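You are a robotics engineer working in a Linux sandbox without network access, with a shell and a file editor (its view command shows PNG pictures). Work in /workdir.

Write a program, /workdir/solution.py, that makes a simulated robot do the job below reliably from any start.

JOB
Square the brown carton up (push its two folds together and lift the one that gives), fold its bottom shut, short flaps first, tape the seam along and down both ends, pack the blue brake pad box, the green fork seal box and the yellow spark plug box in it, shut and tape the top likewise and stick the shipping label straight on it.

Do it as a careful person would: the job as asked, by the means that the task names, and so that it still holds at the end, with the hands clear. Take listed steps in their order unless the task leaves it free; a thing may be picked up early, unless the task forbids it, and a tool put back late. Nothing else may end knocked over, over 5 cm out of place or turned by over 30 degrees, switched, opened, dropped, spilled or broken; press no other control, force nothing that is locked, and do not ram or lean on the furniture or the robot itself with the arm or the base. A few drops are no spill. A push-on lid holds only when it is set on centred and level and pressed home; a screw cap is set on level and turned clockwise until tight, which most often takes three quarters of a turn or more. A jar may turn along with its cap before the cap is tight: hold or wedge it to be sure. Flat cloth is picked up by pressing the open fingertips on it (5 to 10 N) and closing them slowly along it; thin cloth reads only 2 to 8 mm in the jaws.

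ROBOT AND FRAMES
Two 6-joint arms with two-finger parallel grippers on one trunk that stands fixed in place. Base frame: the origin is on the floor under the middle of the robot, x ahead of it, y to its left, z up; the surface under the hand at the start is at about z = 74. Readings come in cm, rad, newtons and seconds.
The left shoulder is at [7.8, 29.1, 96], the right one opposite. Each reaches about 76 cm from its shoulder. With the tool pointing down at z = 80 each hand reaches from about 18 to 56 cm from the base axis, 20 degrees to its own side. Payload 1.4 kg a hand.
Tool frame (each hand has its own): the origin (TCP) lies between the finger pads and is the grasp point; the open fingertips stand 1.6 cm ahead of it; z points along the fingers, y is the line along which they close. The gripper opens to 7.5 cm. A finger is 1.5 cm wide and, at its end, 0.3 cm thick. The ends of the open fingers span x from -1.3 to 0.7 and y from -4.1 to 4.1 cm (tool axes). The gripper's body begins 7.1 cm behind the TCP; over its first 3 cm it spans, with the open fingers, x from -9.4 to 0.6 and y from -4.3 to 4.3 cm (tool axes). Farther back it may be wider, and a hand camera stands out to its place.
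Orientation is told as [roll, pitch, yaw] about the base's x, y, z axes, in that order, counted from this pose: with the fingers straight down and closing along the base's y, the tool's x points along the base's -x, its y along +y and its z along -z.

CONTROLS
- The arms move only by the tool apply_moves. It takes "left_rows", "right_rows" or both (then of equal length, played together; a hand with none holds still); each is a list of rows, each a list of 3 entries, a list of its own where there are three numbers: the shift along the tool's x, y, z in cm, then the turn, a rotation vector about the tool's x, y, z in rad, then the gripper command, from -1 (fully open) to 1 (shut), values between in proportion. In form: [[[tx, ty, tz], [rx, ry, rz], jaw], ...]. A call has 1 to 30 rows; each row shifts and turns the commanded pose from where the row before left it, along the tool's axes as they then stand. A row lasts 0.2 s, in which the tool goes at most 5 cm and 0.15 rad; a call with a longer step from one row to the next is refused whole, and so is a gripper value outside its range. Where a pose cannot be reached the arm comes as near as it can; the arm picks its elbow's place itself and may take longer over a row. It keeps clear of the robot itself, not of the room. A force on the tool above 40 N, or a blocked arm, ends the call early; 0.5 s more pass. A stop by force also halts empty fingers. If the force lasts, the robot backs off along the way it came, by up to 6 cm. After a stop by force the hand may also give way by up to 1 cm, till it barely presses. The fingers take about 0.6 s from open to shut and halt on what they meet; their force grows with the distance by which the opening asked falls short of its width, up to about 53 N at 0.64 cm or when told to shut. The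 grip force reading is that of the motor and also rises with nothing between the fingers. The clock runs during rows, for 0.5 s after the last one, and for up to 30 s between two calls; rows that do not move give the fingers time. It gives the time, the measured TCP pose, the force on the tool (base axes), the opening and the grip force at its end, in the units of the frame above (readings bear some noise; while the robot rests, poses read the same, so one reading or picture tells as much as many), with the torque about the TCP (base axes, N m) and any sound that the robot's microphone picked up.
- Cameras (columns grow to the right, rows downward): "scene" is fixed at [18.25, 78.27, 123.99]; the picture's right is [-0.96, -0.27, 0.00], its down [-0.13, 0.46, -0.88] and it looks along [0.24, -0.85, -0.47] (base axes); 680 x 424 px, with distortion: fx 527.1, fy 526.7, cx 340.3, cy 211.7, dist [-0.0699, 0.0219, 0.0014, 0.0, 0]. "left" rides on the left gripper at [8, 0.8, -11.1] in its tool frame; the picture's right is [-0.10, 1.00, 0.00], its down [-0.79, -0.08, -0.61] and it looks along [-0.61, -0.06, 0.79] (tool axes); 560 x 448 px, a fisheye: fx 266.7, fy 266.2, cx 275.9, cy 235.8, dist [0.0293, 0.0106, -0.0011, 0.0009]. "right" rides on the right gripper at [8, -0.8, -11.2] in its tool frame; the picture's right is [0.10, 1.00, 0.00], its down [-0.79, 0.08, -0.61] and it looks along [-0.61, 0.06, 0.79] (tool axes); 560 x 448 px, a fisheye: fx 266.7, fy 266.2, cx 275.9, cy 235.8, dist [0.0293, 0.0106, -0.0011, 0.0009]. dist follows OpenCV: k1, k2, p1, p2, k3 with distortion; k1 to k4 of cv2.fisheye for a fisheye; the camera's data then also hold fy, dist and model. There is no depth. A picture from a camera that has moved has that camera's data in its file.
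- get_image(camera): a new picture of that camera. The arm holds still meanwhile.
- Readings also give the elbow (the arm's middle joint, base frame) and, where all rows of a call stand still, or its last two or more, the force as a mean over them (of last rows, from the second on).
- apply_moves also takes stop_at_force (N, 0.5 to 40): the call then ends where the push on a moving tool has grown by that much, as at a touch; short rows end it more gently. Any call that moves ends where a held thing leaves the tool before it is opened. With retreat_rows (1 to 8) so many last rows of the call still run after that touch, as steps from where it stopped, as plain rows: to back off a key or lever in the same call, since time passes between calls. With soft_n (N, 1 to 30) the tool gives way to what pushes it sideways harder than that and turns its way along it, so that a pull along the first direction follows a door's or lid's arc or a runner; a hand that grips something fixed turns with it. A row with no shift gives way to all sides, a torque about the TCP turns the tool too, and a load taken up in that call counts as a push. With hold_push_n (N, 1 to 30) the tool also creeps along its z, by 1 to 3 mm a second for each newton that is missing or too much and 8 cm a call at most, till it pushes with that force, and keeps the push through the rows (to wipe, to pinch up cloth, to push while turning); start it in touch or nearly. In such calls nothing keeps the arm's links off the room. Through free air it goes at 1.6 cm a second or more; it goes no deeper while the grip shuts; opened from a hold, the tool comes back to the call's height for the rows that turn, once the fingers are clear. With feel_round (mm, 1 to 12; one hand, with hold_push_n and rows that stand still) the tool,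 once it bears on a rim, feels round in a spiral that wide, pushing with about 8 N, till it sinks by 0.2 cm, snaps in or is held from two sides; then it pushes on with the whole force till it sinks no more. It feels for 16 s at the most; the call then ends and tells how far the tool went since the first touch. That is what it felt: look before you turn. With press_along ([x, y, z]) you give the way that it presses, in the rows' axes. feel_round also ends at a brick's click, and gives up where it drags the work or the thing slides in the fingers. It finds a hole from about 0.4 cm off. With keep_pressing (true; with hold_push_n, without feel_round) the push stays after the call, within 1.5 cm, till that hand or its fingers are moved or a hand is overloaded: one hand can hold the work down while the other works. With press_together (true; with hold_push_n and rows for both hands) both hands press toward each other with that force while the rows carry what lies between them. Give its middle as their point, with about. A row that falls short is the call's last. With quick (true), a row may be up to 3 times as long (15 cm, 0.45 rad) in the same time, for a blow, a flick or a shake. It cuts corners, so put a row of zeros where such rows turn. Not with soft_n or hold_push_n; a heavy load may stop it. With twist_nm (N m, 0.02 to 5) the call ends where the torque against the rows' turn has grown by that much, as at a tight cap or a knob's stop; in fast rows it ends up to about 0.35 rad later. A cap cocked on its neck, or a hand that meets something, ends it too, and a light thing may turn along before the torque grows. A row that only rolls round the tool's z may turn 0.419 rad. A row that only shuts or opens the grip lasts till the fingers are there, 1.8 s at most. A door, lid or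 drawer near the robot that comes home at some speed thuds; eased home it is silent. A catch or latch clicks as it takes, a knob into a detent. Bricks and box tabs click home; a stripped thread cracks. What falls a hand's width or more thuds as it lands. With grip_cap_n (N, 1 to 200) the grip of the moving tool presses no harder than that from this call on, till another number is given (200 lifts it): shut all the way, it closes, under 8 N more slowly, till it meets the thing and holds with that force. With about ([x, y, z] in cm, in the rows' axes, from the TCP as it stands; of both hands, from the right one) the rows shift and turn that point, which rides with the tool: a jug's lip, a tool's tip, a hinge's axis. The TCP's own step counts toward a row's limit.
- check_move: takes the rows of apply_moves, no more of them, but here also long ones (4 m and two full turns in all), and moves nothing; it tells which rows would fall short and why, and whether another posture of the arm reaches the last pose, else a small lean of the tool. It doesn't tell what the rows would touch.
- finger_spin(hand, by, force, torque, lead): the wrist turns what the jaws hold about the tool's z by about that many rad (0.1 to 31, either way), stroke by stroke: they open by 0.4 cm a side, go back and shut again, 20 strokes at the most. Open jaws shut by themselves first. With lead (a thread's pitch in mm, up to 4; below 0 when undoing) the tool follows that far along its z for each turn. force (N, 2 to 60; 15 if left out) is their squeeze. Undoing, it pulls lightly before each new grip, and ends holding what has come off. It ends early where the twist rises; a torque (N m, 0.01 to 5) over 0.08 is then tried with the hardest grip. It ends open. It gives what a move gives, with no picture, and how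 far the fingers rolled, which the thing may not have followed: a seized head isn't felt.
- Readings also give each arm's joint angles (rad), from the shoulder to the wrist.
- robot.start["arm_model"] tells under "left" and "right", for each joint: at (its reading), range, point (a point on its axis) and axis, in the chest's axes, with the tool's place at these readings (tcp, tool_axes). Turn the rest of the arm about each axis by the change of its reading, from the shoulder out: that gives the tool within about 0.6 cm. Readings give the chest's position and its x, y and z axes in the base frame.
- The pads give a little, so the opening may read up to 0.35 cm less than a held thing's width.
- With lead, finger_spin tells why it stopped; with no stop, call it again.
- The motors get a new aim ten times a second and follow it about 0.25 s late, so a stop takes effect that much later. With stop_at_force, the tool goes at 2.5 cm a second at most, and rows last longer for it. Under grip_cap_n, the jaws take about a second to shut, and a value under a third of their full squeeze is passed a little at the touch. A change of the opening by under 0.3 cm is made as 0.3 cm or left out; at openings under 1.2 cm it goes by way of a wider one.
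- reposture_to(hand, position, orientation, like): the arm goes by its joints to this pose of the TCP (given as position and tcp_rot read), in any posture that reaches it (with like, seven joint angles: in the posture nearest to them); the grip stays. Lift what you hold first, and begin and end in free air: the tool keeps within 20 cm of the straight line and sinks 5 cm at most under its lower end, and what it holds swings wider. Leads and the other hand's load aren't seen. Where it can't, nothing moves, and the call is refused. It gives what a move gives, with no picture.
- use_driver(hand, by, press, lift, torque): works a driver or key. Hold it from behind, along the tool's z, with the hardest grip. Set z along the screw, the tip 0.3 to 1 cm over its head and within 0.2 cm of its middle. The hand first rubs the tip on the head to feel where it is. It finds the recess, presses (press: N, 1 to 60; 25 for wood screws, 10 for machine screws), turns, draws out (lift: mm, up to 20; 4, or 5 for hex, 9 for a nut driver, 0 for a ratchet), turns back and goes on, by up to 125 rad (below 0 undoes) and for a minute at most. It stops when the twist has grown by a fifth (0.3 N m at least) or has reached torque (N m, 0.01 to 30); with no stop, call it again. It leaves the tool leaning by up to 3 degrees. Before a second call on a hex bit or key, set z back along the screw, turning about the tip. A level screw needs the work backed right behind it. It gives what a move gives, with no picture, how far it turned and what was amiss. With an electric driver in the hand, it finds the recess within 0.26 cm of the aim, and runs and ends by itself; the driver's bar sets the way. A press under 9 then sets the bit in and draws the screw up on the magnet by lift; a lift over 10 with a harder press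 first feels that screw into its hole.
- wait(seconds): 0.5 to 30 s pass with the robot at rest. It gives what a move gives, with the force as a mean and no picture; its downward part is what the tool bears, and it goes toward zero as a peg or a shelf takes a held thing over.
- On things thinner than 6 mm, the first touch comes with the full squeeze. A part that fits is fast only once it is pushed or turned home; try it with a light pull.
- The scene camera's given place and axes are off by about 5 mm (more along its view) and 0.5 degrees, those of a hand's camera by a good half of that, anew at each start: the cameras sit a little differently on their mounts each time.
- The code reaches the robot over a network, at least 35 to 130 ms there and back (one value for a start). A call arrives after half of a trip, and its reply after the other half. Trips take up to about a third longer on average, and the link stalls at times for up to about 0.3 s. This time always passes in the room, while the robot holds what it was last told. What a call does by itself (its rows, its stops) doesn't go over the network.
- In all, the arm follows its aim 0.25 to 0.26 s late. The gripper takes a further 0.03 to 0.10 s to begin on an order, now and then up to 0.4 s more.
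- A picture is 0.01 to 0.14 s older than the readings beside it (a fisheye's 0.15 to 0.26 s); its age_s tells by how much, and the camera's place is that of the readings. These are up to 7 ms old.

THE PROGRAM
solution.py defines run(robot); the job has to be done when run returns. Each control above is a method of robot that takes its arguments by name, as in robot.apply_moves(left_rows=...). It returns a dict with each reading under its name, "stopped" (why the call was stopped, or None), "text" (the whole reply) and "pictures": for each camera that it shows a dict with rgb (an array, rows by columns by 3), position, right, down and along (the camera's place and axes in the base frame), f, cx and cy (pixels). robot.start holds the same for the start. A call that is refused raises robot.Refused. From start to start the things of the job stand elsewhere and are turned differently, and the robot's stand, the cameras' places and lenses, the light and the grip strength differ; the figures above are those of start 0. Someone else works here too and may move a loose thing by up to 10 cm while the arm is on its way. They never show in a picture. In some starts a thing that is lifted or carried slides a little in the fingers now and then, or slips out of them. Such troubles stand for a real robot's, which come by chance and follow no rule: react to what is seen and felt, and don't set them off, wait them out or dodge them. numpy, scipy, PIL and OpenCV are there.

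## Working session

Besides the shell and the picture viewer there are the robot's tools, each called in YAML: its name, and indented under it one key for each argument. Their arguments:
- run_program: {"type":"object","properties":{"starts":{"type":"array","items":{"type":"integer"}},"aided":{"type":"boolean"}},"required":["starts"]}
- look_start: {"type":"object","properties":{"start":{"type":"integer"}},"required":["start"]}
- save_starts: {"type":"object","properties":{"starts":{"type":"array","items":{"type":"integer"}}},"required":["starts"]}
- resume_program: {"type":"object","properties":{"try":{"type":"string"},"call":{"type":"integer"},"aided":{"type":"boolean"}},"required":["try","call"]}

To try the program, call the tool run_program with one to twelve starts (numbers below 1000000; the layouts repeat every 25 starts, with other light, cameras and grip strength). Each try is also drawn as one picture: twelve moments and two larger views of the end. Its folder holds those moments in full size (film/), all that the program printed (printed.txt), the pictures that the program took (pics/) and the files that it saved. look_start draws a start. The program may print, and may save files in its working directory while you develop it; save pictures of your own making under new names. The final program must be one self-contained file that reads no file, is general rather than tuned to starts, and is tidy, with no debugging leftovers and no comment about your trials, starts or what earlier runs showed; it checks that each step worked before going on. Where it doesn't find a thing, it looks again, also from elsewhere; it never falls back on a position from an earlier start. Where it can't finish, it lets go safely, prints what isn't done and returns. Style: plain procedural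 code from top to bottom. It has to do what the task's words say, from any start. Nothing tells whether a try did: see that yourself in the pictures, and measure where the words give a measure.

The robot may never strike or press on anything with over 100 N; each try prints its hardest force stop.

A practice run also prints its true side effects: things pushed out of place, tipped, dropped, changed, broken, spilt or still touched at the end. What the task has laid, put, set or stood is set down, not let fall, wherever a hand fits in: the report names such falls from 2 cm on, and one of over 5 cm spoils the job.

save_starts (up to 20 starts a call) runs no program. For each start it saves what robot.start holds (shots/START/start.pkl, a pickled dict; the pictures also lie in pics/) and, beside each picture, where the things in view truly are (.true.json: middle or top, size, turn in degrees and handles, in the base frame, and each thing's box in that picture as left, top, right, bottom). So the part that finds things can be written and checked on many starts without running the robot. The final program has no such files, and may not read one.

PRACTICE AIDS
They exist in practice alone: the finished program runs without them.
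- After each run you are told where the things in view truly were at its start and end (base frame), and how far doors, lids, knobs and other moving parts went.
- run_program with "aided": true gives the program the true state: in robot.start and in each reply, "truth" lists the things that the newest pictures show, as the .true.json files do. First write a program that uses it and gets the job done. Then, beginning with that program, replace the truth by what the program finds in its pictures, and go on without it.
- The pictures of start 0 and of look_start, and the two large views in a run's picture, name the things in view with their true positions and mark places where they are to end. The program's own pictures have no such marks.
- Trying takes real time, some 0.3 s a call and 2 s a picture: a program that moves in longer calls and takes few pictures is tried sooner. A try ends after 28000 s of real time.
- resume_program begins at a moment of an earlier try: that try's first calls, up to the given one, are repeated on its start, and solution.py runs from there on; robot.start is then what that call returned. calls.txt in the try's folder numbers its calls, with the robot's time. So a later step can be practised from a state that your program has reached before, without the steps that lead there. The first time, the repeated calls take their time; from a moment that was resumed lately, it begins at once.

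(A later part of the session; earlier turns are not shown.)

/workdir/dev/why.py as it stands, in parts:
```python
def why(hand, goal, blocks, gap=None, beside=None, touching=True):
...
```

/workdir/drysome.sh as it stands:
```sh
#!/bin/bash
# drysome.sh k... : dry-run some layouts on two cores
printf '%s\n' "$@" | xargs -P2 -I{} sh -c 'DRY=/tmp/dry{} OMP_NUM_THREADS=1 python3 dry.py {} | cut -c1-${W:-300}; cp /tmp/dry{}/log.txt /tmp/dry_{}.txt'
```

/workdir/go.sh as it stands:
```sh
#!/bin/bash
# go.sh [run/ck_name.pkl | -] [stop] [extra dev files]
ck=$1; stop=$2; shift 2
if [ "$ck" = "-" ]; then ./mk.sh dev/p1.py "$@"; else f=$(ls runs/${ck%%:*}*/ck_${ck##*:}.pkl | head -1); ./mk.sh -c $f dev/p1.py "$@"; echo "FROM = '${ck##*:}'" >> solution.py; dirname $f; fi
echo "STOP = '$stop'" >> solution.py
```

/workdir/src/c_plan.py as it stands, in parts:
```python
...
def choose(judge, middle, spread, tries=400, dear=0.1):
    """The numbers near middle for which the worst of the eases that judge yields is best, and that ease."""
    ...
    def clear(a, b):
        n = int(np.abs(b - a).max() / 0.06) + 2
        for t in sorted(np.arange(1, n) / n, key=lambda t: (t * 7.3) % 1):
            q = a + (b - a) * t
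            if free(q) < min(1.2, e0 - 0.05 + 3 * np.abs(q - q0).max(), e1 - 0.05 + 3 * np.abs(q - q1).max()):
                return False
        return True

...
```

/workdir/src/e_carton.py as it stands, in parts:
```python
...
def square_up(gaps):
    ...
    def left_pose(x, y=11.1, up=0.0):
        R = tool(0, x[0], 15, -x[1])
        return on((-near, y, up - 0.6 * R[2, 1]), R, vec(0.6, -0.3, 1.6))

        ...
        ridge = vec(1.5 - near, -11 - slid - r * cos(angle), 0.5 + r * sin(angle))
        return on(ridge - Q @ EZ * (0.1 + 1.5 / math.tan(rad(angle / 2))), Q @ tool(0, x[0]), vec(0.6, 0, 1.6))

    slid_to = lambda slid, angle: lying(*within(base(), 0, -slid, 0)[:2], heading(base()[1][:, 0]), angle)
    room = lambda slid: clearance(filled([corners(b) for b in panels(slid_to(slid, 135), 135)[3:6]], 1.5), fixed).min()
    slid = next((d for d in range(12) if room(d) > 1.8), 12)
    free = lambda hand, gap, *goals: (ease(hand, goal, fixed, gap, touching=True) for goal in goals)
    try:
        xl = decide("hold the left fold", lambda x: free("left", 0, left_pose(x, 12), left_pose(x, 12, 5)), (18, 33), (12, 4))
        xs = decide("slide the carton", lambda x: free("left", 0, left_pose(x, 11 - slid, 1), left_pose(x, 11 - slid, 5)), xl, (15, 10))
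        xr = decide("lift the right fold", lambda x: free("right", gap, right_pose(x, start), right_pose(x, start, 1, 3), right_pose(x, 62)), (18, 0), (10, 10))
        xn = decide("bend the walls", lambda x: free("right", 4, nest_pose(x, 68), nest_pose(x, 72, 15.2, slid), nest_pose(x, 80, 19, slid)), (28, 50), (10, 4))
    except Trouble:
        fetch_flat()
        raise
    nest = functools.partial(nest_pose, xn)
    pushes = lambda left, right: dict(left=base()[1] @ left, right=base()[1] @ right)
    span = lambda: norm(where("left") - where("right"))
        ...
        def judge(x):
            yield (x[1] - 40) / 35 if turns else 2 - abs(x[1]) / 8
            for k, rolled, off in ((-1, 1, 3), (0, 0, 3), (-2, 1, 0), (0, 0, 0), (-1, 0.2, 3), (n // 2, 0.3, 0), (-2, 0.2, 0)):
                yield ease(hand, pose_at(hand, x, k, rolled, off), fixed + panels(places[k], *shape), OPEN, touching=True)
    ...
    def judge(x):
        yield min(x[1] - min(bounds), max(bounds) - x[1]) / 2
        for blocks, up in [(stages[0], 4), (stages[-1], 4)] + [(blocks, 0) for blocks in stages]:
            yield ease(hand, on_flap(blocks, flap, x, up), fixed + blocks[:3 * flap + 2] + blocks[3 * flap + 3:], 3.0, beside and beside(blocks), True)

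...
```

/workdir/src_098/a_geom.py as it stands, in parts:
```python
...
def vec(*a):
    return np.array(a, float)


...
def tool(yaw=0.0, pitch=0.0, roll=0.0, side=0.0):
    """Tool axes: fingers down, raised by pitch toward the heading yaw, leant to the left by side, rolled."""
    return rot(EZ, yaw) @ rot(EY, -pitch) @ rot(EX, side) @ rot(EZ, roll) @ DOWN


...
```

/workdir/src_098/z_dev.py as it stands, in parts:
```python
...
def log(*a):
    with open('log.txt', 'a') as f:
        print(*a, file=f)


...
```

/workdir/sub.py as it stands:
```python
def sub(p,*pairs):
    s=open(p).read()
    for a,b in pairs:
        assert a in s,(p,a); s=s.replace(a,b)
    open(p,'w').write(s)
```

```bash
cd /workdir && cat src/a_geom.py src/b_arm.py
```

```text
import functools
import itertools
import math
import re

import cv2
import numpy as np
from scipy.spatial.distance import cdist
from scipy.spatial.transform import Rotation

HANDS = ("left", "right")
EX, EY, EZ = np.eye(3)
DOWN = np.diag([-1.0, 1.0, -1.0])
rad, deg, norm = math.radians, math.degrees, np.linalg.norm


class Trouble(Exception):
    """A step cannot be done."""


# ---------------------------------------------------------------- geometry
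# Lengths are in cm, angles in degrees (joints: radians). A pose is (point, axes);
# a block is (middle, axes, half sizes).

def vec(*a):
    return np.array(a, float)


def unit(v):
    return np.asarray(v, float) / norm(v, axis=-1, keepdims=True)


def sin(degrees):
    return math.sin(rad(degrees))


def cos(degrees):
    return math.cos(rad(degrees))


def turn(w):
    """Rotation by a rotation vector in degrees."""
    return cv2.Rodrigues(np.radians(np.asarray(w, float)))[0]


def rot(axis, degrees):
    return turn(unit(axis) * degrees)


def turn_of(R):
    return np.degrees(Rotation.from_matrix(R).as_rotvec())


def heading(v):
    return deg(math.atan2(v[1], v[0]))


def wrap(angle, period=360.0):
    return (angle + period / 2) % period - period / 2


def tool(yaw=0.0, pitch=0.0, roll=0.0, side=0.0):
    """Tool axes: fingers down, raised by pitch toward the heading yaw, leant to the left by side, rolled."""
    return rot(EZ, yaw) @ rot(EY, -pitch) @ rot(EX, side) @ rot(EZ, roll) @ DOWN


def at(place, R, point):
    """The pose that puts a point, given in the tool's axes, at a place."""
    return np.asarray(place, float) - R @ np.asarray(point, float), R


def between(a, b, t):
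    return a[0] + (b[0] - a[0]) * t, a[1] @ turn(turn_of(a[1].T @ b[1]) * t)


def line(a, b, n):
    return [between(a, b, i / n) for i in range(1, n + 1)]


def steps(a, b, cm, degrees):
    return max(1, math.ceil(max(norm(b[0] - a[0]) / cm, norm(turn_of(a[1].T @ b[1])) / degrees)))


def depth(origin, dirs, blocks):
    """Distance along each ray to the nearest block (inf where there is none)."""
    best = np.full(len(dirs), np.inf)
    for c, A, s in blocks:
        o, d = (origin - c) @ A, dirs @ A + 1e-12
        t0, t1 = (-s - o) / d, (s - o) / d
        near, far = np.minimum(t0, t1).max(1), np.maximum(t0, t1).min(1)
        best = np.where((near < far) & (near > 0), np.minimum(best, near), best)
    return best


def clearance(points, blocks):
    """Distance from each point to the nearest block (below 0: inside)."""
    c, A, s = (np.array(part) for part in zip(*blocks))
    d = np.abs((points - c[:, None]) @ A) - s[:, None]
    return (np.sqrt((np.maximum(d, 0) ** 2).sum(2)) + np.minimum(d.max(2), 0)).min(0)


def within(frame, *point):
    return frame[0] + frame[1] @ vec(*point)


def upright(x, y, yaw, z):
    return vec(x, y, z), rot(EZ, yaw)


def carried(frame, blocks):
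    return [(within(frame, *c), frame[1] @ A, s) for c, A, s in blocks]


def corners(*blocks):
    return np.vstack([c + (np.array(list(itertools.product((-1, 1), repeat=3))) * s) @ A.T for c, A, s in blocks])


def swung(goal, hinge, axis, angle):
    Q = rot(axis, angle)
    return hinge + Q @ (goal[0] - hinge), Q @ goal[1]


def shifted(goal, by):
    return goal[0] + by, goal[1]


def block(x, y, z):
    """The upright block between these bounds."""
    bounds = np.array([x, y, z], float)
    return bounds.mean(1), np.eye(3), (bounds[:, 1] - bounds[:, 0]) / 2


# ---------------------------------------------------------------- the arms

LIMITS = np.array([[-2.583, 3.019], [-1.536, 2.059], [0.035, 3.054], [-1.536, 1.536], [0.035, 3.107], [-2.059, 2.059]])
UPPER, FORE, CRANK = 26.4, math.hypot(24.5, 6.0), math.atan2(6.0, 24.5)
STIFFNESS = vec(80, 80, 80, 10, 10, 10)                     # of the motors, N m per rad
FLEX = np.radians([0.05, 0.045, 0.08, 0.32, 0.6, 0.5])      # behind the motors, rad per N m
BACKLASH = np.radians([0.16, 0.08, 0.04, 0.03, 0.08, 0.09])
SAG = np.radians([0, -0.1, -0.2, 0, 0, 0])
TIP = vec(-0.2, 0, 1.6)
OPEN = 7.5


class S:
    """What the program keeps between its steps."""
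    robot = last = None
    cal = {}    # per camera: errors of the arm's base (6), its joints (6) and the camera's mount (6)
    cmd = {}    # pose last commanded, as the motors count it
    aim = {}    # true pose last wanted
    lag = {}    # side of each joint's friction band, -1 to 1
    trim = {}   # joint offsets that make up for what is left of the sag
    push = {}   # force that the hand is to exert, and where (tool axes)
    load = {}   # weight that the hand carries, and where (tool axes)
    gap = {}    # opening last asked for
    held = {}   # points of what the hand carries (tool axes)
    thing = {}  # name of what the hand carries
    room = {}   # blocks of each thing to keep clear of
    white = {}  # tint of the bench in each camera
    eye = {}    # a picture by each hand's camera, for planning where to look from
    spot = {}   # x, y and heading of each loose thing where it was last seen or set down
    size = {}   # length, width and height of each box as it lies
    heard = []  # sounds since the list was last emptied
    grip = None             # where and how the carried thing is held
    place = shape = None    # the carton's pose; its corner angle and the angles of its lower and upper flaps


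def side_of(hand):
    return 1 if hand == "left" else -1


def fk(hand, q):
    """Tool pose as the motors count it, and the six joints' points and axes."""
    s = side_of(hand)
    p, R, points, axes = vec(6, 30 * s, 96), np.eye(3), [], []
    for axis, angle, link in zip((-s * EZ, EY, EY, EY, s * EX, s * EZ), np.degrees(q) - (0, 0, 90, 90, 90, 0),
                                 ((2, 0, 0), (0, 0, UPPER), (24.5, 0, 6), (0, 0, -7.4), (0, 0, 0), (-4.4, 0, -16.63))):
        points.append(p)
        axes.append(R @ axis)
        R = R @ turn(axis * angle)
        p = p + R @ link
    return p, R @ DOWN, np.array(points), np.array(axes)


def ik(hand, p, R):
    """Joint angles for a pose as the motors count it, and their margin to the limits (below 0: out of reach)."""
    s = side_of(hand)
    w = p - R @ vec(4.4, 0, 16.63) - vec(6, 30 * s, 96)
    yaw = math.atan2(w[1], w[0])
    M = rot(EZ, -deg(yaw)) @ R @ DOWN
    pitch, side, roll = math.atan2(M[0, 2], M[2, 2]), -math.asin(np.clip(M[1, 2], -1, 1)), math.atan2(M[1, 0], M[1, 1])
    r, h = math.hypot(w[0], w[1]) - 2 + 7.4 * math.sin(pitch), w[2] + 7.4 * math.cos(pitch)
    d = math.hypot(r, h)
    bend = math.acos(np.clip((d * d - UPPER**2 - FORE**2) / (2 * UPPER * FORE), -1, 1))
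    lift = math.atan2(r, h) - math.atan2(FORE * math.sin(bend), UPPER + FORE * math.cos(bend))
    q = vec(-s * yaw, lift, bend + CRANK, pitch - lift - bend - CRANK + math.pi, math.pi / 2 + s * side, s * roll)
    return q, min(np.min(q - LIMITS[:, 0]), np.min(LIMITS[:, 1] - q), (UPPER + FORE - d) / 10, (math.hypot(w[0], w[1]) - 3) / 15)


def torques(hand, q, force, point):
    """Joint torques (N m) of a force at a point of the tool."""
    p, R, points, axes = fk(hand, q)
    return (np.cross(p + R @ point - points, force) * axes).sum(1) / 100


def weight(hand, q):
    """Joint torques (N m) of the arm's own weight."""
    p, R, points, axes = fk(hand, q)
    masses = [(1.47, points[1:3].mean(0), 2), (0.98, points[2:4].mean(0), 3), (0.47, points[3], 3),
              (0.4, points[4], 4), (0.8, p + R @ vec(-3, 0, -9), 6)]
    return sum((np.cross(c - points, -0.0981 * m * EZ) * axes).sum(1) * (np.arange(6) < n) for m, c, n in masses)


def friction(q):
    """How far each joint trails its aim; it grows with the weight that the joint bears."""
    fore, hand = math.sin(q[1] + q[2] - CRANK), math.sin(q[1] + q[2] + q[3] - math.pi)
    return np.radians([0.38, 0.3 + 0.11 * abs(6.2 * math.sin(q[1]) + 5.2 * fore - 1.1 * hand), 0.8, 0.6 + 0.5 * abs(hand), 0.75, 0.65])


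def effort(hand, q, push=None):
    """Joint torques that the hand's push and its load call for."""
    force, point = S.push[hand] if push is None else push
    return torques(hand, q, force, point) + torques(hand, q, S.load[hand][0] * EZ, S.load[hand][1])


def bent(hand, q):
    """Motor angles plus the give of the parts behind the motors."""
    return q + FLEX * (weight(hand, q) - effort(hand, q)) - BACKLASH * S.lag[hand]


def calibrated(hand, q, cal):
    """True tool pose for joint angles q."""
    p, R = fk(hand, q + np.radians(cal[6:12]))[:2]
    base, tilt = vec(6, 30 * side_of(hand), 96), turn(cal[3:6])
    return base + cal[:3] + tilt @ (p - base), tilt @ R


def solve(hand, goal):
    """Joint angles for a true tool pose, and their margin to the limits."""
    cal = S.cal[hand]
    base, tilt = vec(6, 30 * side_of(hand), 96), turn(cal[3:6])
    q, margin = ik(hand, base + tilt.T @ (goal[0] - cal[:3] - base), tilt.T @ goal[1])
    q = q - np.radians(cal[6:12])
    return q, min(margin, np.min(q - LIMITS[:, 0]), np.min(LIMITS[:, 1] - q))


def reading(hand, reply=None):
    reply = reply or S.last
    return np.array(reply[hand + "_position"], float), Rotation.from_euler("xyz", reply[hand + "_tcp_rot"]).as_matrix() @ DOWN


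def joints(hand):
    return bent(hand, ik(hand, *reading(hand))[0])


def pose(hand):
    return calibrated(hand, joints(hand), S.cal[hand])


def where(hand, point=TIP):
    p, R = pose(hand)
    return p + R @ point


def opening(hand):
    return S.last[hand + "_finger_gap"]


def hand_parts(goal, gap):
    """The hand as convex sets of points: two fingers, the body, the wrist and the camera."""
    def cuts(*rows):
        return np.array([(x, y, z) for z, xs, ys in rows for x in xs for y in ys], float)
    g, w = gap / 2, 5.9 - 0.15 * gap
    finger = cuts((1.6, (-1.0, 0.6), (g, g + 0.3)), (-1, (-2.6, 0.7), (g, g + 0.75)), (-6.6, (-8.0, 0.7), (g, g + 2.6)))
    parts = [finger, finger * (1, -1, 1), cuts((-7.1, (-9.4, 0.6), (-w, w)), (-10.1, (-9.4, 0.6), (-w, w))),
             cuts((-10, (-7.4, -1.4), (-3, 3)), (-19.5, (-7.4, -1.4), (-3, 3))),
             cuts((-9.8, (7.3, 10.5), (-2.3, 2.3)), (-13.5, (-1.4, 10.5), (-2.3, 2.3)))]
    return [goal[0] + part @ goal[1].T for part in parts]


def skeleton(hand, q):
    """The arm as a line through its shoulder, elbow, crank and two wrist joints to the wrist's motor."""
    points, axes = fk(hand, q)[2:]
    crank = points[2] + rot(axes[2], deg(CRANK) - 90) @ (points[3] - points[2]) * 6 / FORE
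    return np.array([*points[1:3], crank, *points[3:5], points[4] + 7 * side_of(hand) * axes[4] + 0.2 * (points[3] - points[4])])


def arm_parts(hand):
    """The arm's links as convex sets of points."""
    points = skeleton(hand, joints(hand) + np.radians(S.cal[hand][6:12])) + S.cal[hand][:3]
    ball = 4.6 * np.vstack([np.eye(3), -np.eye(3), unit(np.array(np.meshgrid(*[(-1, 1)] * 3)).reshape(3, -1).T)])
    return [np.vstack([a + ball, b + ball]) for a, b in zip(points, points[1:])]


# ---------------------------------------------------------------- moving

def resync(hand):
    """Take the measured pose as the commanded one, as the robot does when it is blocked."""
    S.lag[hand], S.trim[hand], S.push[hand] = np.zeros(6), np.zeros(6), (np.zeros(3), TIP)
    S.cmd[hand], S.aim[hand] = reading(hand), pose(hand)


def regain(hand):
    """Make the commanded pose known again after the arm has fallen short of it."""
    try:
        place, R = reading(hand)
        S.last = S.robot.reposture_to(hand=hand, position=S.last[hand + "_position"], orientation=S.last[hand + "_tcp_rot"])
        resync(hand)
        S.cmd[hand] = place, R
    except S.robot.Refused:
        resync(hand)


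def carry(hand, name, points=np.zeros((0, 3)), load=(0.0, TIP)):
    S.thing[hand], S.held[hand], S.load[hand] = name, points, load


def begin(robot):
    S.robot, S.last = robot, robot.start
    S.cal["scene"] = np.zeros(18)
    for hand in HANDS:
        S.cal[hand] = np.r_[0, 0, 0, 0, -1.0, np.zeros(13)]
        S.gap[hand] = min(OPEN, opening(hand))
        carry(hand, None)
        resync(hand)


def commands(hand, path, push):
    """Commanded poses for a path of true ones: each joint is aimed past its friction, sag and load."""
    before, (f0, point) = solve(hand, S.aim[hand])[0], S.push[hand]
    forces = push if np.ndim(push) == 2 else np.linspace(f0, f0 if push is None else push, len(path) + 1)[1:]
    solved = [solve(hand, goal) for goal in path]
    if min(margin for _, margin in solved) < 0.005:
        log("REACH", hand, *min(((q, m, g[0]) for (q, m), g in zip(solved, path)), key=lambda s: s[1]))
        raise Trouble(f"a place is out of the {hand} hand's reach")
    out = []
    for (q, _), force in zip(solved, forces):
        S.push[hand] = (force, point)
        S.lag[hand] = np.clip(S.lag[hand] + (q - before) / rad(0.25), -1, 1)
        S.trim[hand] = S.trim[hand] * np.exp(-np.abs(q - before) / rad(8))
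        before = q
        c = 2 * q - bent(hand, q) + S.lag[hand] * friction(q) + SAG + S.trim[hand] + effort(hand, q) / STIFFNESS
        c = np.clip(c, LIMITS[:, 0] + 0.01, LIMITS[:, 1] - 0.01)
        c[2] = max(c[2], CRANK + 0.12)
        out.append(fk(hand, c)[:2])
    S.aim[hand] = path[-1]
    return out


def leading(hand, goal, force):
    """The pose to aim for so that the soft arm stands at goal and its fingertips exert a force."""
    q = solve(hand, goal)[0]
    return calibrated(hand, q + torques(hand, q, force, TIP) * (1 / STIFFNESS + FLEX), S.cal[hand])


def bearable(hand, goal, force, lead=7.5):
    """The force, cut down so that the arm does not count as blocked for trailing its aim at the end of a call."""
    return force * min(1, lead / norm(leading(hand, goal, force)[0] - goal[0]))


def play(paths, push=None, gap=None, lenient=0, **options):
    """Run a path of true poses for one hand or both, going over to the given pushes and openings.
    If lenient, it goes on that many times after a stop that has left the hands on their way, pushing a little less."""
    push, gap = push or {}, gap or {}
    n = max(len(path) for path in paths.values())
    aims = {h: (path + [path[-1]] * n)[:n] for h, path in paths.items()}
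    gaps = {h: np.linspace(S.gap[h], gap.get(h, S.gap[h]), n + 1)[1:] for h in paths}
    track = {h: [(S.cmd[h], S.aim[h], 0)] for h in paths}
    cmds = {h: commands(h, aims[h], push.get(h)) for h in paths}
    S.gap.update(gap)
    rows = {h: [] for h in paths}
    for i in range(n):
        k = max(steps(S.cmd[h], cmds[h][i], 4.85, 8.3) for h in paths)
        for h in paths:
            for q, Q in line(S.cmd[h], cmds[h][i], k):
                p, R = S.cmd[h]
                t, w = (R.T @ (q - p)).round(2), np.radians(turn_of(R.T @ Q)).round(3)
                t, w = t * (norm(t) > 0.045), w * (norm(w) > 0.0025)
                rows[h].append([t.tolist(), w.tolist(), float(1 - 2 * gaps[h][i] / OPEN)])
                S.cmd[h] = (p + R @ t, R @ turn(np.degrees(w)))
                track[h].append((S.cmd[h], aims[h][i], i))
    for k in range(0, len(rows[h]), 30):
        S.last = S.robot.apply_moves(**{h + "_rows": r[k:k + 30] for h, r in rows.items()}, **options)
        log_reply()
        S.heard += re.findall(r"rip|snap|thud", "".join(re.findall(r"heard.*", S.last["text"])))
        if "out of reach" in S.last["text"]:
            for h in paths:
                regain(h)
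            raise Trouble("an arm fell short of its way")
        if S.last["stopped"]:
            found = re.search(r"row (\d+)", S.last["stopped"])
            end, wanted = min(k + (int(found.group(1)) if found else 30), len(rows[h])), dict(S.push)
            for h in paths:
                if S.thing[h] and "left the tool" in S.last["stopped"]:
                    S.spot[S.thing[h]], lenient = vec(*where(h)[:2], 0), 0
                    carry(h, None)
                if "measured one" in S.last["stopped"]:
                    resync(h)
                else:
                    S.cmd[h], S.aim[h], _ = min(track[h][k:end + 1], key=lambda t: norm(t[0][0] - reading(h)[0]))
            ahead = {h: aims[h][track[h][end][2]:] for h in paths}
            if not lenient or max(norm(pose(h)[0] - ahead[h][0][0]) for h in paths) > 2.5:
                raise Trouble("a move was " + S.last["stopped"])
            S.push.update({h: (0.85 * wanted[h][0], wanted[h][1]) for h in paths})
            return play({h: ahead[h] + ahead[h][-1:] for h in paths}, lenient=lenient - 1, **options)


def move(v=4.0, n=1, push=None, gap=None, lenient=0, **goals):
    """Go in a straight line, at v cm a row and in at least n rows."""
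    n = max(n, *(steps(S.aim[h], goal, v, min(6.5, 2 + 2 * v)) for h, goal in goals.items()))
    play({h: line(S.aim[h], goal, n) for h, goal in goals.items()}, push, gap, lenient)


def swing(gap=None, **goals):
    """Go through free air by the joints."""
    ends = {h: (solve(h, S.aim[h])[0], solve(h, goal)[0]) for h, goal in goals.items()}
    n = max(int(np.abs(b - a).max() / 0.085) + 2 for a, b in ends.values())
    play({h: [calibrated(h, a + (b - a) * i / n, S.cal[h]) for i in range(1, n)] + [goals[h]] * 2
          for h, (a, b) in ends.items()}, gap=gap)


def stay(*hands, n=3, push=None, gap=None, **options):
    play({h: [S.aim[h]] * n for h in hands}, push, gap, **options)


def settle(*hands, tol=0.15, rounds=3):
    """Trim away what the hands have fallen short of their aims."""
    for _ in range(rounds):
        todo = [h for h in hands if norm(pose(h)[0] - S.aim[h][0]) > tol or norm(turn_of(pose(h)[1].T @ S.aim[h][1])) > 6 * tol]
        if not todo:
            return
        for h in todo:
            short = solve(h, S.aim[h])[0] - joints(h)
            off = np.abs(short) > np.radians([0.12, 0.12, 0.15, 0.25, 0.25, 0.5])
            S.trim[h] = np.where(off & (S.lag[h] * np.sign(short) > 0.9), S.trim[h] + 0.8 * short, S.trim[h])
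            S.lag[h] = np.where(off, np.sign(short), S.lag[h])
        stay(*todo, n=2)


def rest(seconds):
    S.last = S.robot.wait(seconds=seconds)


def miss(hand):
    """How far the point that pushes is from where it should be."""
    return where(hand, S.push[hand][1]) - within(S.aim[hand], *S.push[hand][1])


def shut(hand, force, thinnest, thickest):
    """Close the fingers; is something of this thickness between them?"""
    stay(hand, n=7, gap={hand: 0}, grip_cap_n=force)
    stay(hand)
    return thinnest <= opening(hand) <= thickest
```

```bash
cd /workdir && cat src/y_run.py dev/p1.py dev/why.py; grep -h "decide" /tmp/dry_5.txt /tmp/dry_2.txt /tmp/dry_6.txt | head -30
```

```text
# ---------------------------------------------------------------- the job

def get_ready():
    """Calibrate, find the things, choose places for the carton, and set the gun down out of its way."""
    flat = S.spot["flat"] = calibrate()
    x, y = flat[:2]
    note_carton(lying(*flat, 2), (2, STRAIGHT, STRAIGHT))
    S.room["table"] = [block((x - 20, 120), (-130, 80), (60, TABLE))]
    S.room["leaflet"] = [block((x + 23, 120), (y - 35, y + 30), (TABLE, TABLE + 24))]
    S.room["unseen"] = [block((x - 20, 120), (-130, 80), (TABLE, TABLE + 8))]
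    attempt(seek_supplies, x - 2, y + 30)
    attempt(seek_gun, x + 3, y - 39)
    del S.room["unseen"]
    S.spot["work"], S.spot["turning"] = free_place(max(46, x - 5), -23, 125, 18), free_place(max(44, x - 7), -18, 92, 25)
    S.spot["rest"] = gun_rest(flat); log('spots', *[f'{k} {S.spot[k].round()}' for k in ('work', 'turning', 'gun', 'rest')])
    attempt(move_gun, S.spot["rest"])


def turn_upright():
    attempt(tip_over, 0)
    stand_up()


def label_carton():
    attempt(stick_label)
    check_label()


def tidy_up():
    """Set down a box that is still held, put the gun back and draw the hands clear."""
    for hand in HANDS:
        if S.thing[hand] in BOXES:
            attempt(hand_on, hand, S.thing[hand])
    if "home" in S.spot:
        travel("left", PARK["left"])
        attempt(move_gun, S.spot["home"])
    for hand in HANDS:
        attempt(travel, hand, PARK[hand])


JOB = [("find the things", get_ready),
       ("square the carton up", lambda: attempt(square_up, itertools.cycle((1.0, 0.7, 1.3)), tries=6)),
       ("stand it on its top", stand_up),
       ("fold its bottom shut", lambda: fold_flaps(152)),
       ("tape its bottom", lambda: attempt(tape, 5.8)),
       ("turn it upright", turn_upright),
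       *((f"pack the {name} box", functools.partial(attempt, pack, name)) for name in BOXES),
       ("fold its top shut", lambda: fold_flaps(148)),
       ("tape its top", lambda: attempt(tape, 4.9)),
       ("stick the label on", label_carton)]


def run(robot):
    begin(robot)
    for k, (_, step) in enumerate(JOB):
        try:
            step()
        except (Trouble, robot.Refused) as trouble:
            print(f"Stopped, as {trouble}. Not done:", ", ".join(what for what, _ in JOB[k:]))
            let_go()
            break
    try:
        tidy_up()
    except (Trouble, robot.Refused) as trouble:
        print(f"Stopped, as {trouble}. Not done: put the tape gun back and draw the hands clear")

NAMES = 'ready square stand folded taped upright blue green yellow topfolded toptaped label home'.split()


def run(robot):
    todo = dict(zip(NAMES, [s for _, s in JOB] + [tidy_up])); names = NAMES
    if 'CHECKPOINT' in globals():
        restore(robot); names = names[names.index(FROM) + 1:]
    else:
        begin(Counter(robot))
    for name in names:
        try:
            todo[name]()
        except Trouble as t:
            log('FAILED', name, t); print('FAILED', name, t); return
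        checkpoint(name)
        if name == globals().get('STOP'): return


def why(hand, goal, blocks, gap=None, beside=None, touching=True):
    points, thick, wanted, margin = figure(hand, goal, gap)
    keep = wanted > 0.25 if touching else wanted > 0
    points, thick, wanted = points[keep], thick[keep], wanted[keep]
    each = [((clearance(points, [b]) - thick) / wanted) for b in blocks]
    k = int(np.argmin([e.min() for e in each])); i = each[k].argmin()
    out = f'margin {(margin - 0.03) / 0.22:.2f} q{solve(hand, goal)[0].round(1)} block{k - len(blocks)} {each[k].min():.2f} at {((points[i] - goal[0]) @ goal[1]).round(1)}'
    if beside is not None:
        gaps = cdist(points, beside[0]) - 1.5 * (thick[:, None] + beside[1]); i, j = np.unravel_index(gaps.argmin(), gaps.shape)
        o = S.aim[other(hand)]
        out += f' mate {gaps.min() / 2.5:.2f} mine {((points[i] - goal[0]) @ goal[1]).round(1)} theirs {((beside[0][j] - o[0]) @ o[1]).round(1)}'
    return out


_plan = plan
def plan(what, hand, pose_at, keys, blocks_at, gap_at, seeds, spread, beside_at=None):
    route = _plan(what, hand, pose_at, keys, blocks_at, gap_at, seeds, spread, beside_at)
    for t in keys:
        log('   why', t, why(hand, route(t), blocks_at(t), gap_at(t), beside_at(t) if beside_at else mate(hand)))
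    return route
decide set the gun down [ 31.66 -72.92  25.81] 1.0
decide take the gun [20.  0.] 1.0
decide hold the left fold [ 3.06 24.62] -0.46
decide slide the carton [36.05] 1.0
decide slide the carton [25.] 1.0
decide hold the left fold [ 3.06 24.62] -0.46
decide slide the carton [36.05] 1.0
decide slide the carton [25.] 1.0
decide hold the left fold [ 3.06 24.62] -0.46
decide slide the carton [36.05] 1.0
decide slide the carton [25.] 1.0
decide hold the left fold [ 3.06 24.62] -0.46
decide slide the carton [36.05] 1.0
decide slide the carton [25.] 1.0
decide hold the left fold [ 3.06 24.62] -0.46
decide slide the carton [36.05] 1.0
decide slide the carton [25.] 1.0
decide hold the left fold [ 3.06 24.62] -0.46
decide slide the carton [36.05] 1.0
decide slide the carton [25.] 1.0
decide set the gun down [ 38.55 -71.09  18.14] 1.0
decide take the gun [29.77  0.16] 1.0
decide hold the left fold [ 9.87 20.89] 0.42
decide slide the carton [29.77 27.53] 1.0
decide lift the right fold [23.15 -0.58] 0.82
decide bend the walls [28.36 49.98] 1.0
decide set the gun down [ 37.18 -73.81   9.6 ] 0.77
decide take the gun [32.81  0.21] 1.0
decide hold the left fold [20.45 26.64] 0.89
decide slide the carton [33.07 30.17] 1.0
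```

```bash
cd /workdir && cat dry.py | head -80; cat mk.sh; cat > dev/why2.py <<'EOF'

_ease = ease
WHY = []
def ease(hand, goal, blocks, gap=None, beside=None, touching=False, passing=False):
    v = _ease(hand, goal, blocks, gap, beside, touching, passing)
    if WHY: log('   why', round(float(v), 2), goal[0].round(1), why(hand, goal, blocks, gap, beside, touching))
    return v
_decide = decide
def decide(what, judge, middle, spread, least=-0.3):
    x, worst = choose(judge, middle, spread)
    if worst < 0.7:
        WHY.append(1); list(judge(x)); WHY.clear()
    return _decide(what, judge, middle, spread, least)
EOF
./go.sh - square dev/why.py dev/why2.py; ./drysome.sh 5 2; grep -h -B3 "decide hold" /tmp/dry_5.txt | head -4;  grep -h -B3 "decide hold" /tmp/dry_2.txt | head -4
```

```text
"""dry.py [start]: run solution.py on an ideal kinematic stand-in, to catch typos and reach errors"""
import re, time, sys, pickle, json, runpy, os, base64, numpy as np, traceback
from scipy.spatial.transform import Rotation
DIR = os.environ.get('DRY', '/tmp/dry'); os.makedirs(DIR, exist_ok=True)
G = {}
exec(compile(open('/workdir/solution.py').read(), '/workdir/solution.py', 'exec'), G)
class Robot:
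    class Refused(Exception): pass
    def __init__(s, k):
        s.start = pickle.load(open(f'/workdir/shots/{k % 25}/start.pkl', 'rb'))
        T = {}
        for c in ('scene', 'left', 'right'):
            for t in json.load(open(f'/workdir/shots/{k % 25}/pics/000_{c}.true.json'))['things']: T[t['name']] = t
        s.start['truth'] = list(T.values())
        s.r = {k: v for k, v in s.start.items() if k != 'pictures'}
        s.P = {h: G['reading'](h, s.r) for h in ('left', 'right')}
        s.P0 = dict(s.P)
        if 'CHECKPOINT' in G:
            s.P = dict(pickle.loads(base64.b64decode(G['CHECKPOINT']))[1]['cmd'])
            for h in s.P: s.put(h); s.start.update(s.r)
        s.n = 0
    def put(s, h):
        p, R = s.P[h]
        s.r[h + '_position'], s.r[h + '_tcp_rot'] = p, Rotation.from_matrix(R @ G['DOWN']).as_euler('xyz')
    def apply_moves(s, left_rows=None, right_rows=None, **k):
        s.n += 1
        for h, rows in (('left', left_rows), ('right', right_rows)):
            if rows is None: continue
            assert 1 <= len(rows) <= 30
            p, R = s.P[h]
            for t, w, j in rows:
                assert np.linalg.norm(t) <= 5 and np.linalg.norm(w) <= 0.15 and -1 <= j <= 1, (t, w, j)
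                p, R = p + R @ np.array(t), R @ Rotation.from_rotvec(w).as_matrix()
            s.P[h] = p, R; s.put(h)
            if not (j > 0.999 and S.thing.get(h)): s.r[h + '_finger_gap'] = (1 - j) * 3.75
        s.r['time'] += 0.5 + 0.2 * len(left_rows or right_rows)
        s.r['text'] = ''
        return dict(s.r)
    def wait(s, seconds): return dict(s.r)
    def get_image(s, camera):
        return dict(pictures={camera: s.start['pictures'][camera]})
S = G['S']; vec = G['vec']
def fake_calibrate():
    for h in ('left', 'right'): G['learn_eye'](G['develop'](h, S.last['pictures'][h]))
    G['swing'](**G['PARK']); T = G['truth'](); c = T.get('brown carton') or T['left top flap']
    return np.array([*c['centre'][:2], 0.0]) - (0 if 'size' in c else np.array([8.5, 3.5, 0]))
G['calibrate'] = fake_calibrate
def named(n): return [t for k, t in G['truth']().items() if k.startswith(n)][0]
def f_box(cams, n, *a, **k): return S.spot[n] if n in S.spot else vec(*named(n)['centre'][:2], named(n)['yaw'] % 180)
def f_tray(*a): y = named('yellow'); return vec(*y['centre'][:2], 74.7), G['rot'](G['EZ'], y['yaw'] + 89), vec(12, 8, 0.7)
def f_gun(cams, z): return S.spot['gun'] if 'gun' in S.spot else vec(S.place[0][0] + 17, S.place[0][1] + 7.5 - 44, -8)
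G.update(find_box=f_box, find_tray=f_tray, find_gun=f_gun, find_label=lambda *a: vec(*named('shipping')['centre'][:2], named('shipping')['yaw'] + 90),
         find_carton=lambda cams, place, shape, *a: (place, shape, 1.0), refine=lambda cams, f, b, x, *a, **k: (x, 1.0), keep=lambda *a: 0, hued=lambda *a: 0,
         look=lambda n: None, th=lambda *a: 0, shut=lambda h, f, a, b: G['stay'](h, gap={h: 0}) or S.last.update({h + '_finger_gap': (a + b) / 2}) or S.robot.r.r.update({h + '_finger_gap': (a + b) / 2}) or True)
if os.path.exists('/workdir/dry_more.py'): exec(open('/workdir/dry_more.py').read())
_pose = G['pose']
G['pose'] = lambda h: G['S'].aim.get(h) or _pose(h)
os.chdir(DIR)
for k in (sys.argv[1:] or ['0']):
    if os.path.exists('log.txt'): os.remove('log.txt')
    r = Robot(int(k)); [d.clear() for d in (S.aim, S.room, S.spot)]; t0 = time.time()
    try:
        G['run'](r); print(k, 'ok', r.n, 'cpu %.0f' % (time.time() - t0), [l.strip() for l in open('log.txt') if l.startswith('TROUBLE') or l.startswith('decide') and float(l.split()[-1]) < 0.45 or l.startswith('plan') and float(re.search(r' (-?[.\d]+) ', l).group(1)) < 0.45])
    except Exception as e:
        tb = traceback.extract_tb(e.__traceback__)
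        print(k, 'FAIL', repr(e), [t.name + ':%d' % t.lineno for t in tb[2:]], flush=True)
        os.system('grep -B2 -m1 -e REACH -e TROUBLE log.txt | cut -c1-150')
#!/bin/bash
# mk.sh [-c checkpoint.pkl] files...
ck=""; if [ "$1" = "-c" ]; then ck=$2; shift 2; fi
cat src/[a-y]_*.py src/z_dev.py > solution.py
if [ -n "$ck" ]; then echo "CHECKPOINT = '$(base64 -w0 $ck)'" >> solution.py; python3 -c "import pickle;print('resume at call',pickle.load(open('$ck','rb'))[0])"; fi
cat "$@" >> solution.py; python3 -m py_compile solution.py
2 ok 49 cpu 5 ['decide hold the left fold [ 9.87 20.89] 0.42']
FAILED square there is no room to hold the left fold
5 ok 101 cpu 9 ['decide hold the left fold [ 3.06 24.62] -0.46', 'TROUBLE there is no room to hold the left fold', 'decide hold the left fold [ 3.06 24.62] -0.46', 'TROUBLE there is no room to hold the left fold', 'decide hold the left fold [ 3.06 24.62] -0.46', 'TROUBLE there is no room to hold the
== square_up <itertools.cycle object at 0x7fd115969d40>
   why -0.46 [40.9 -8.9 75.5] margin 2.87 q[0.7 1.1 1.3 0.5 1.3 1. ] block-5 -0.46 at [-2.6  0.7 -1. ]
   why 1.5 [40.9 -8.9 80.5] margin 2.67 q[0.7 1.  1.2 0.6 1.3 1. ] block-9 1.50 at [ 24.4  34.6 -31.3]
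decide hold the left fold [ 3.06 24.62] -0.46
== square_up <itertools.cycle object at 0x7f7950771e00>
   why 0.42 [48.8 -8.5 75.6] margin 0.63 q[0.6 1.3 0.8 0.8 1.4 0.9] block-5 0.42 at [ 0.7  1.4 -2.8]
   why 0.42 [48.8 -8.5 80.6] margin 0.42 q[0.6 1.2 0.7 0.9 1.4 0.9] block-9 1.50 at [ 29.6  35.9 -34.1]
decide hold the left fold [ 9.87 20.89] 0.42
```

```bash
cd /workdir && python3 - <<'EOF'
from sub import sub
sub('src/e_carton.py',
("""        R = tool(0, x[0], 15, -x[1])
        return on((-near, y, up - 0.6 * R[2, 1]), R, vec(0.6, -0.3, 1.6))""",
"""        R = tool(0, x[0], min(x[2], 15), -x[1])
        return on((-near, y, up - 0.6 * R[2, 1]), R, vec(0.6, -0.3, 1.6))"""),
("(18, 33), (12, 4))", "(18, 33, 15), (12, 4, 6))"),
("xl, (15, 10))", "xl, (15, 10, 6))"))
EOF
./go.sh - square dev/why.py dev/why2.py; ./drysome.sh 5 2; grep -h -B3 "decide hold" /tmp/dry_5.txt | head -4;  grep -h -B3 "decide hold" /tmp/dry_2.txt | head -4; cat src/d_find.py
```

```text
5 ok 49 cpu 3 []
2 ok 49 cpu 5 []
== square_up <itertools.cycle object at 0x7f1462fbc200>
   why 0.65 [40.8 -9.2 75.7] margin 2.62 q[0.7 1.  1.2 0.6 1.4 0.8] block-5 0.65 at [-1.5  1.2 -2.4]
   why 1.5 [40.8 -9.2 80.7] margin 2.35 q[0.7 1.  1.2 0.7 1.4 0.8] block-9 1.50 at [ 27.7  32.5 -30.9]
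decide hold the left fold [ 9.47 17.34  4.99] 0.65
== square_up <itertools.cycle object at 0x7f8460bf2180>
   why 0.61 [48.7 -8.6 75.7] margin 0.84 q[0.6 1.3 0.8 0.7 1.4 0.9] block-5 0.61 at [ 0.7  1.4 -2.8]
   why 0.61 [48.7 -8.6 80.7] margin 0.61 q[0.6 1.2 0.7 0.9 1.4 0.9] block-9 1.50 at [ 28.1  36.5 -34.6]
decide hold the left fold [13.03 18.13 15.54] 0.61


# ---------------------------------------------------------------- finding the gun, the boxes and the label

# The gun's axes: origin in its roller, x from the handle to the nose, y toward the roll, z along the roller.
GUN = [block((-15.7, -5.1), (0.6, 11.1), (-2.9, 2.9)), block((-6, 1.2), (-1.2, 3.5), (-2.9, 2.9)), block((-29.4, -15), (1.9, 4.5), (-1.6, 1.6))]
HUB = vec(-10.4, 5.85, 2.4)
GUN_RED = [block((-29.3, -16.7), (2.15, 4.25), (-1.35, 1.35))] + [(HUB, rot(EZ, a), vec(3.7, 0.72, 0.05)) for a in np.arange(0, 180, 22.5)]
# Each box's hue, sizes and weight.
BOXES = {"blue": (133, vec(9.5, 5.0, 2.8), 1.7), "green": (-151, vec(7.5, 5.6, 2.6), 0.8), "yellow": (-85, vec(9.0, 2.6, 2.6), 0.6)}
TRAY_FLOOR, LABEL_HIGH, LABEL = TABLE + 0.4, TABLE + 7.5, vec(11.4, 7.6)


def refine(cams, fields, blocks, x, z, reaches=(12, 8, 5, 3, 3), step=0.8, hiding=()):
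    """x, y and heading of a thing that stands level, and the best share of its outline that a picture shows there."""
    x, shares = fit(lambda x: (carried(upright(*x, z), blocks), cams), x, vec(*x), (1.5, 1.5, 8), fields, reaches, step, hiding)
    return x, shares.max()


def around(x, y, reach):
    return x - reach, x + reach, y - reach, y + reach


def find_gun(cams, zone):
    """x, y and heading of the gun on the bench, or None."""
    fields = [hued(cam, RED, 17) for cam in cams]
    (x, y, yaw), score = best_match([plan_view(cams, fields, TABLE + 3.8, zone)], lambda a, b: [rectangle(a, b, (13, 3), 1.5)], 9, range(0, 180, 5))
    both = [vec(*within(upright(x, y, a, 0), 22.8, -3.2, 0)[:2], a) for a in (yaw, yaw - 180)]
    hub = lambda x: within(upright(*x, TABLE + 2.9), *HUB) + 2 * np.vstack([np.eye(3), -np.eye(3)]) * (1, 1, 0)
    x = max(both, key=lambda x: sum(sample(field, project(cam, hub(x))).sum() for cam, field in zip(cams, fields)))
    x, share = refine(cams, fields, GUN_RED, x, TABLE + 2.9, (20, 12, 8, 5, 3, 3))
    log("gun", x, round(float(score), 2), round(float(share), 2))
    return x if share > 0.45 else None


def find_tray(cams, zone):
    """The block that the tray and the boxes in it take up."""
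    X, Y, value, seen = plan_view(cams, [hued(cam, ORANGE, 12) for cam in cams], TABLE + 1.2, zone)
    count, parts, stats, _ = cv2.connectedComponentsWithStats(np.uint8(seen & (value > 0.5)))
    if count < 2 or stats[1:, 4].max() < 300:
        return None
    part = parts == 1 + stats[1:, 4].argmax()
    (x, y), size, yaw = cv2.minAreaRect(np.float32(np.column_stack([X[part], Y[part]])))
    log("tray", vec(x, y, yaw), vec(*size))
    return vec(x, y, TABLE + 0.7), rot(EZ, yaw), vec(size[0] / 2 + 0.25, size[1] / 2 + 0.25, 0.7)


def brightness(cam):
    """Each pixel's brightness beside the bench's."""
    light = cam["rgb"][..., 1].astype(np.float32)
    return light / np.percentile(light[(norm(cam["tint"], axis=2) < 0.15) & (cam["free"] > 0) & (light > 90)], 75)


def unlettered(field):
    return cv2.morphologyEx(np.float32(field), cv2.MORPH_CLOSE, np.ones((5, 5)))


def whiteness(cam):
    return np.clip((unlettered(brightness(cam) * (norm(cam["tint"], axis=2) < 0.25)) - 0.5) / 0.6, 0, 1)


def paint(cam, name):
    return unlettered(hued(cam, BOXES[name][0], 14 if name == "yellow" else 25))


def find_box(cam, name, zone, floor=TRAY_FLOOR):
    """x, y and heading of a box and its sizes as it lies, or None. A third of its top is a white band."""
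    own = paint(cam, name)
    white, found = whiteness(cam) * (1 - own), []
    for size in (BOXES[name][1], BOXES[name][1][[0, 2, 1]]):
        views = [plan_view([cam], [field], floor + size[2], zone, 0.25) for field in (own, white)]
        pattern = lambda a, b: [rectangle(a, b - size[1] * middle, size[:2] * (1, part), 0.6) for middle, part in ((1 / 6, 2 / 3), (-1 / 3, 1 / 3))]
        found.append((*best_match(views, pattern, 6, range(0, 360, 5)), size))
    x, score, size = max(found, key=lambda f: f[1])
    x, share = refine([cam], [white], [(-size[1] / 3 * EY, np.eye(3), size * (1 / 2, 1 / 6, 0.004))], x, floor + size[2], (7, 4, 3, 3), 0.4)
    log(name, x, size[1], [round(float(f[1]), 2) for f in found], round(float(share), 2))
    return (x, size) if share > 0.35 and score > 0.4 else None


def find_label(cams, zone):
    """x, y and heading of the label on its dark feeder (away from the end that overhangs), or None."""
    dark = [np.float32(np.clip((0.75 - brightness(cam)) / 0.12, 0, 1) * (norm(cam["tint"], axis=2) < 0.45)) for cam in cams]
    white = [whiteness(cam) for cam in cams]
    pattern = lambda a, b: [rectangle(a, b, (10.4, 6.6), 0), 1.0 * (rectangle(a, b, (12.4, 8.6), 1.4) < 0) * (a > -2.8)]
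    x, score = best_match([plan_view(cams, fields, LABEL_HIGH, zone) for fields in (white, dark)], pattern, 10, range(-60, 61, 4))
    x, share = refine(cams, white, [(np.zeros(3), np.eye(3), vec(*LABEL, 0.02) / 2)], x, LABEL_HIGH, (8, 5, 3, 3), 0.5)
    log("label", x, round(float(score), 2), round(float(share), 2))
    return x if share > 0.45 and score > 0.2 else None


# ---------------------------------------------------------------- finding the carton

def cardboard(cam):
    """1 where the picture shows the carton or tape."""
    a, b = cv2.GaussianBlur(cam["tint"], (0, 0), 1.0).transpose(2, 0, 1)
    hue, strength = np.degrees(np.arctan2(b, a)), np.hypot(a, b)
    ends = np.minimum(hue + 74, np.interp(strength, (0.45, 0.6), (-36, -46)) - hue)
    return np.float32(np.clip(ends / 8 + 0.5, 0, 1) * np.clip((strength - 0.1) / 0.2, 0, 1))


def note_carton(place, shape):
    S.place, S.shape, S.room["carton"] = place, shape, panels(place, *shape)


def with_flaps(shape, angles):
    return shape[0], shape[1], tuple(angles.get(k, a) for k, a in enumerate(shape[2]))


def floppy(shape):
    """Is there no folded flap yet to keep the carton square?"""
    return max(*shape[1], *shape[2]) < 45


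def sight_lines(cams, middle):
    """Where the pictures show cardboard, the blocks that may hide it, and for each picture some lines of sight near middle:
    their origin, their directions, whether they show cardboard (-1 to 1), and their weight."""
    fields, hiding, views = [cardboard(cam) for cam in cams], [b for name in ("feeder", "gun") for b in S.room.get(name, [])], []
    for cam, field in zip(cams, fields):
        v, u = 9 * np.array(np.nonzero(cam["free"][::9, ::9] > 0.5))
        dirs = rays(cam, np.column_stack([u, v]).astype(float))
        keep = np.isfinite(depth(cam["position"], dirs, [(middle, np.eye(3), vec(30, 34, 16))])) | (norm(cam["position"] - middle) < 45)
        keep &= np.isinf(depth(cam["position"], dirs, hiding))
        views.append((cam["position"], dirs[keep], 2 * field[v, u][keep] - 1, min(1.0, 100 / max(1, np.sum(field[v, u][keep])))))
    return fields, hiding, views


def covering(views, blocks):
    """For each picture, what the lines of sight that meet the blocks show, weighted."""
    return [weight * values[np.isfinite(depth(origin, dirs, blocks))] for origin, dirs, values, weight in views]


def find_swing(place, pivot):
    """By how much the carton, hanging from a pivot, has swung about its length beyond the pose expected."""
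    views = sight_lines([look(name) for name in S.cal], place[0])[2]
    worth = lambda x: sum(v.sum() for v in covering(views, panels(swung(place, pivot, place[1][:, 1], x[0]), x[1], *S.shape[1:])))
    x = vec(0, S.shape[0])
    for i, offsets in ((0, range(-80, 81, 8)), (1, range(-16, 17, 4) if floppy(S.shape) else ()), (0, range(-8, 9, 2))):
        x = max([x] + [x + d * np.eye(2)[i] for d in offsets], key=worth)
    log("swing", x)
    return x[0]


def find_carton(cams, place, shape, loose=(), squares=()):
    """The carton's pose and shape near the expected ones, and how well they fit (1: wholly).
    The upper flaps named in loose may stand at other angles, and the corner at any of the angles in squares."""
    fields, hiding, views = sight_lines(cams, place[0])

    def model(x):
        now = with_flaps((x[3], *shape[1:]), dict(zip(loose, x[4:])))
        return resting((place[0] + (x[0], x[1], 0), rot(EZ, x[2]) @ place[1]), now), now

    covered = lambda x: covering(views, panels(model(x)[0], *model(x)[1]))
    x = prior = vec(0, 0, 0, shape[0], *(shape[2][k] for k in loose))
    if floppy(shape) and not squares and shape[0] > 45:
        squares = shape[0] + vec(-21, -14, -7, 0, 7, 14, 21)
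    worth = lambda x: sum(v.sum() for v in covered(x)) - 0.15 * norm(x[:3] / (1, 1, 3)) - 0.02 * np.abs(x - prior)[4:].sum()
    for size in (4, 2, 1):
        flaps = [(i, [angle - x[i] for angle in (2, 50, 90) if abs(angle - x[i]) > 20]) for i in range(4, len(x))]
        for i, offsets in ((3, np.array(squares) - x[3]), (1, size * np.arange(-3, 4)), (0, size * np.arange(-3, 4)), (2, 2.5 * size * np.arange(-3, 4)), *flaps):
            x = max([x] + [x + d * np.eye(len(x))[i] for d in offsets], key=worth)

    def build(x):
        now, errors = model(x[:len(prior)]), x[len(prior):].reshape(-1, 3)
        return panels(now[0], *now[1]), [dict(cam, position=cam["position"] + e) for cam, e in zip(cams, errors)]

    start = np.r_[x, np.zeros(3 * len(cams))]
    spread = np.r_[1, 1, 3, 1.5, np.full(len(loose), 6), np.repeat([0.15 if cam["name"] == "scene" else 0.05 for cam in cams], 3)]
    x, shares = fit(build, start, start, spread, fields, (18, 12, 7, 4, 3, 3), hiding=hiding)
    x = x[:len(prior)]
    inside = [np.mean(values > 0) for values in covered(x) if len(values) > 15]
    log("carton", x, shares, np.array(inside), *dev_carton(*model(x)))
    return *model(x), min(np.sort(shares)[-2:].mean() / 0.7, (np.mean(inside or [0]) - 0.6) / 0.3, 1.0)


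def survey(loose=(), squares=()):
    """Look at the carton with the scene's camera and with each free hand, from elsewhere if need be."""
    free = [hand for hand in HANDS if not S.thing[hand]]
    for back, high, turned in ((26, 22, 0), (30, 28, 20), (22, 30, -15)):
        for hand in free:
            travel(hand, vantage(hand, corners(*S.room["carton"]), back, high, turned * side_of(hand)), OPEN)
        stay(*HANDS, n=1)
        place, shape, quality = find_carton([look(name) for name in S.cal], S.place, S.shape, loose, squares)
        if quality > 0.6:
            return note_carton(place, shape)
    raise Trouble("the carton was not found")


def confirm(limit=1.0, least=0.0):
    """Look at the carton from where the hands are, and give up the step if it has moved beyond the limit. A shift under least is not noted."""
    place, shape, quality = find_carton([look(name) for name in S.cal], S.place, S.shape)
    moved = norm(place[0] - S.place[0]) + 0.15 * norm(turn_of(place[1] @ S.place[1].T))
    if quality > 0.6 and moved > least:
        note_carton(place, shape)
        if moved > limit:
            raise Trouble("the carton has moved")
```

look_start:
  start: 5

```text
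time: 0.0
left_position: [26.89, 5.43, 100.36]
left_tcp_rot: [0.002, -0.007, -0.011]
left_contact_force: [-0.3, 0.3, 0.3]
left_wrist_torque: [0.0, 0.03, -0.01]
left_finger_gap: 7.49
left_grip_force: 0.1
left_joint angles: [0.775, 0.316, 0.0, 1.363, 1.461, 1.578, 0.764]
left_elbow: [13.3, 22.9, 121.1]
right_position: [32.05, -22.82, 95.47]
right_tcp_rot: [0.012, 0.002, 0.005]
right_contact_force: [-0.2, 0.0, -0.3]
right_wrist_torque: [-0.02, 0.04, 0.0]
right_finger_gap: 7.49
right_grip_force: 0.1
right_joint angles: [0.227, 0.159, 0.0, 1.756, 1.227, 1.559, 0.22]
right_elbow: [12.0, -28.6, 122.1]
chest position: [-0.0, -0.0, 96.0]
chest axes: [[1.0, -0.0002, 0.0], [0.0002, 1.0, 0.0], [0.0, 0.0, 1.0]]
pictures: runs/103_start5/pics/000_scene.png, runs/103_start5/pics/000_right.png, runs/103_start5/pics/000_left.png
```

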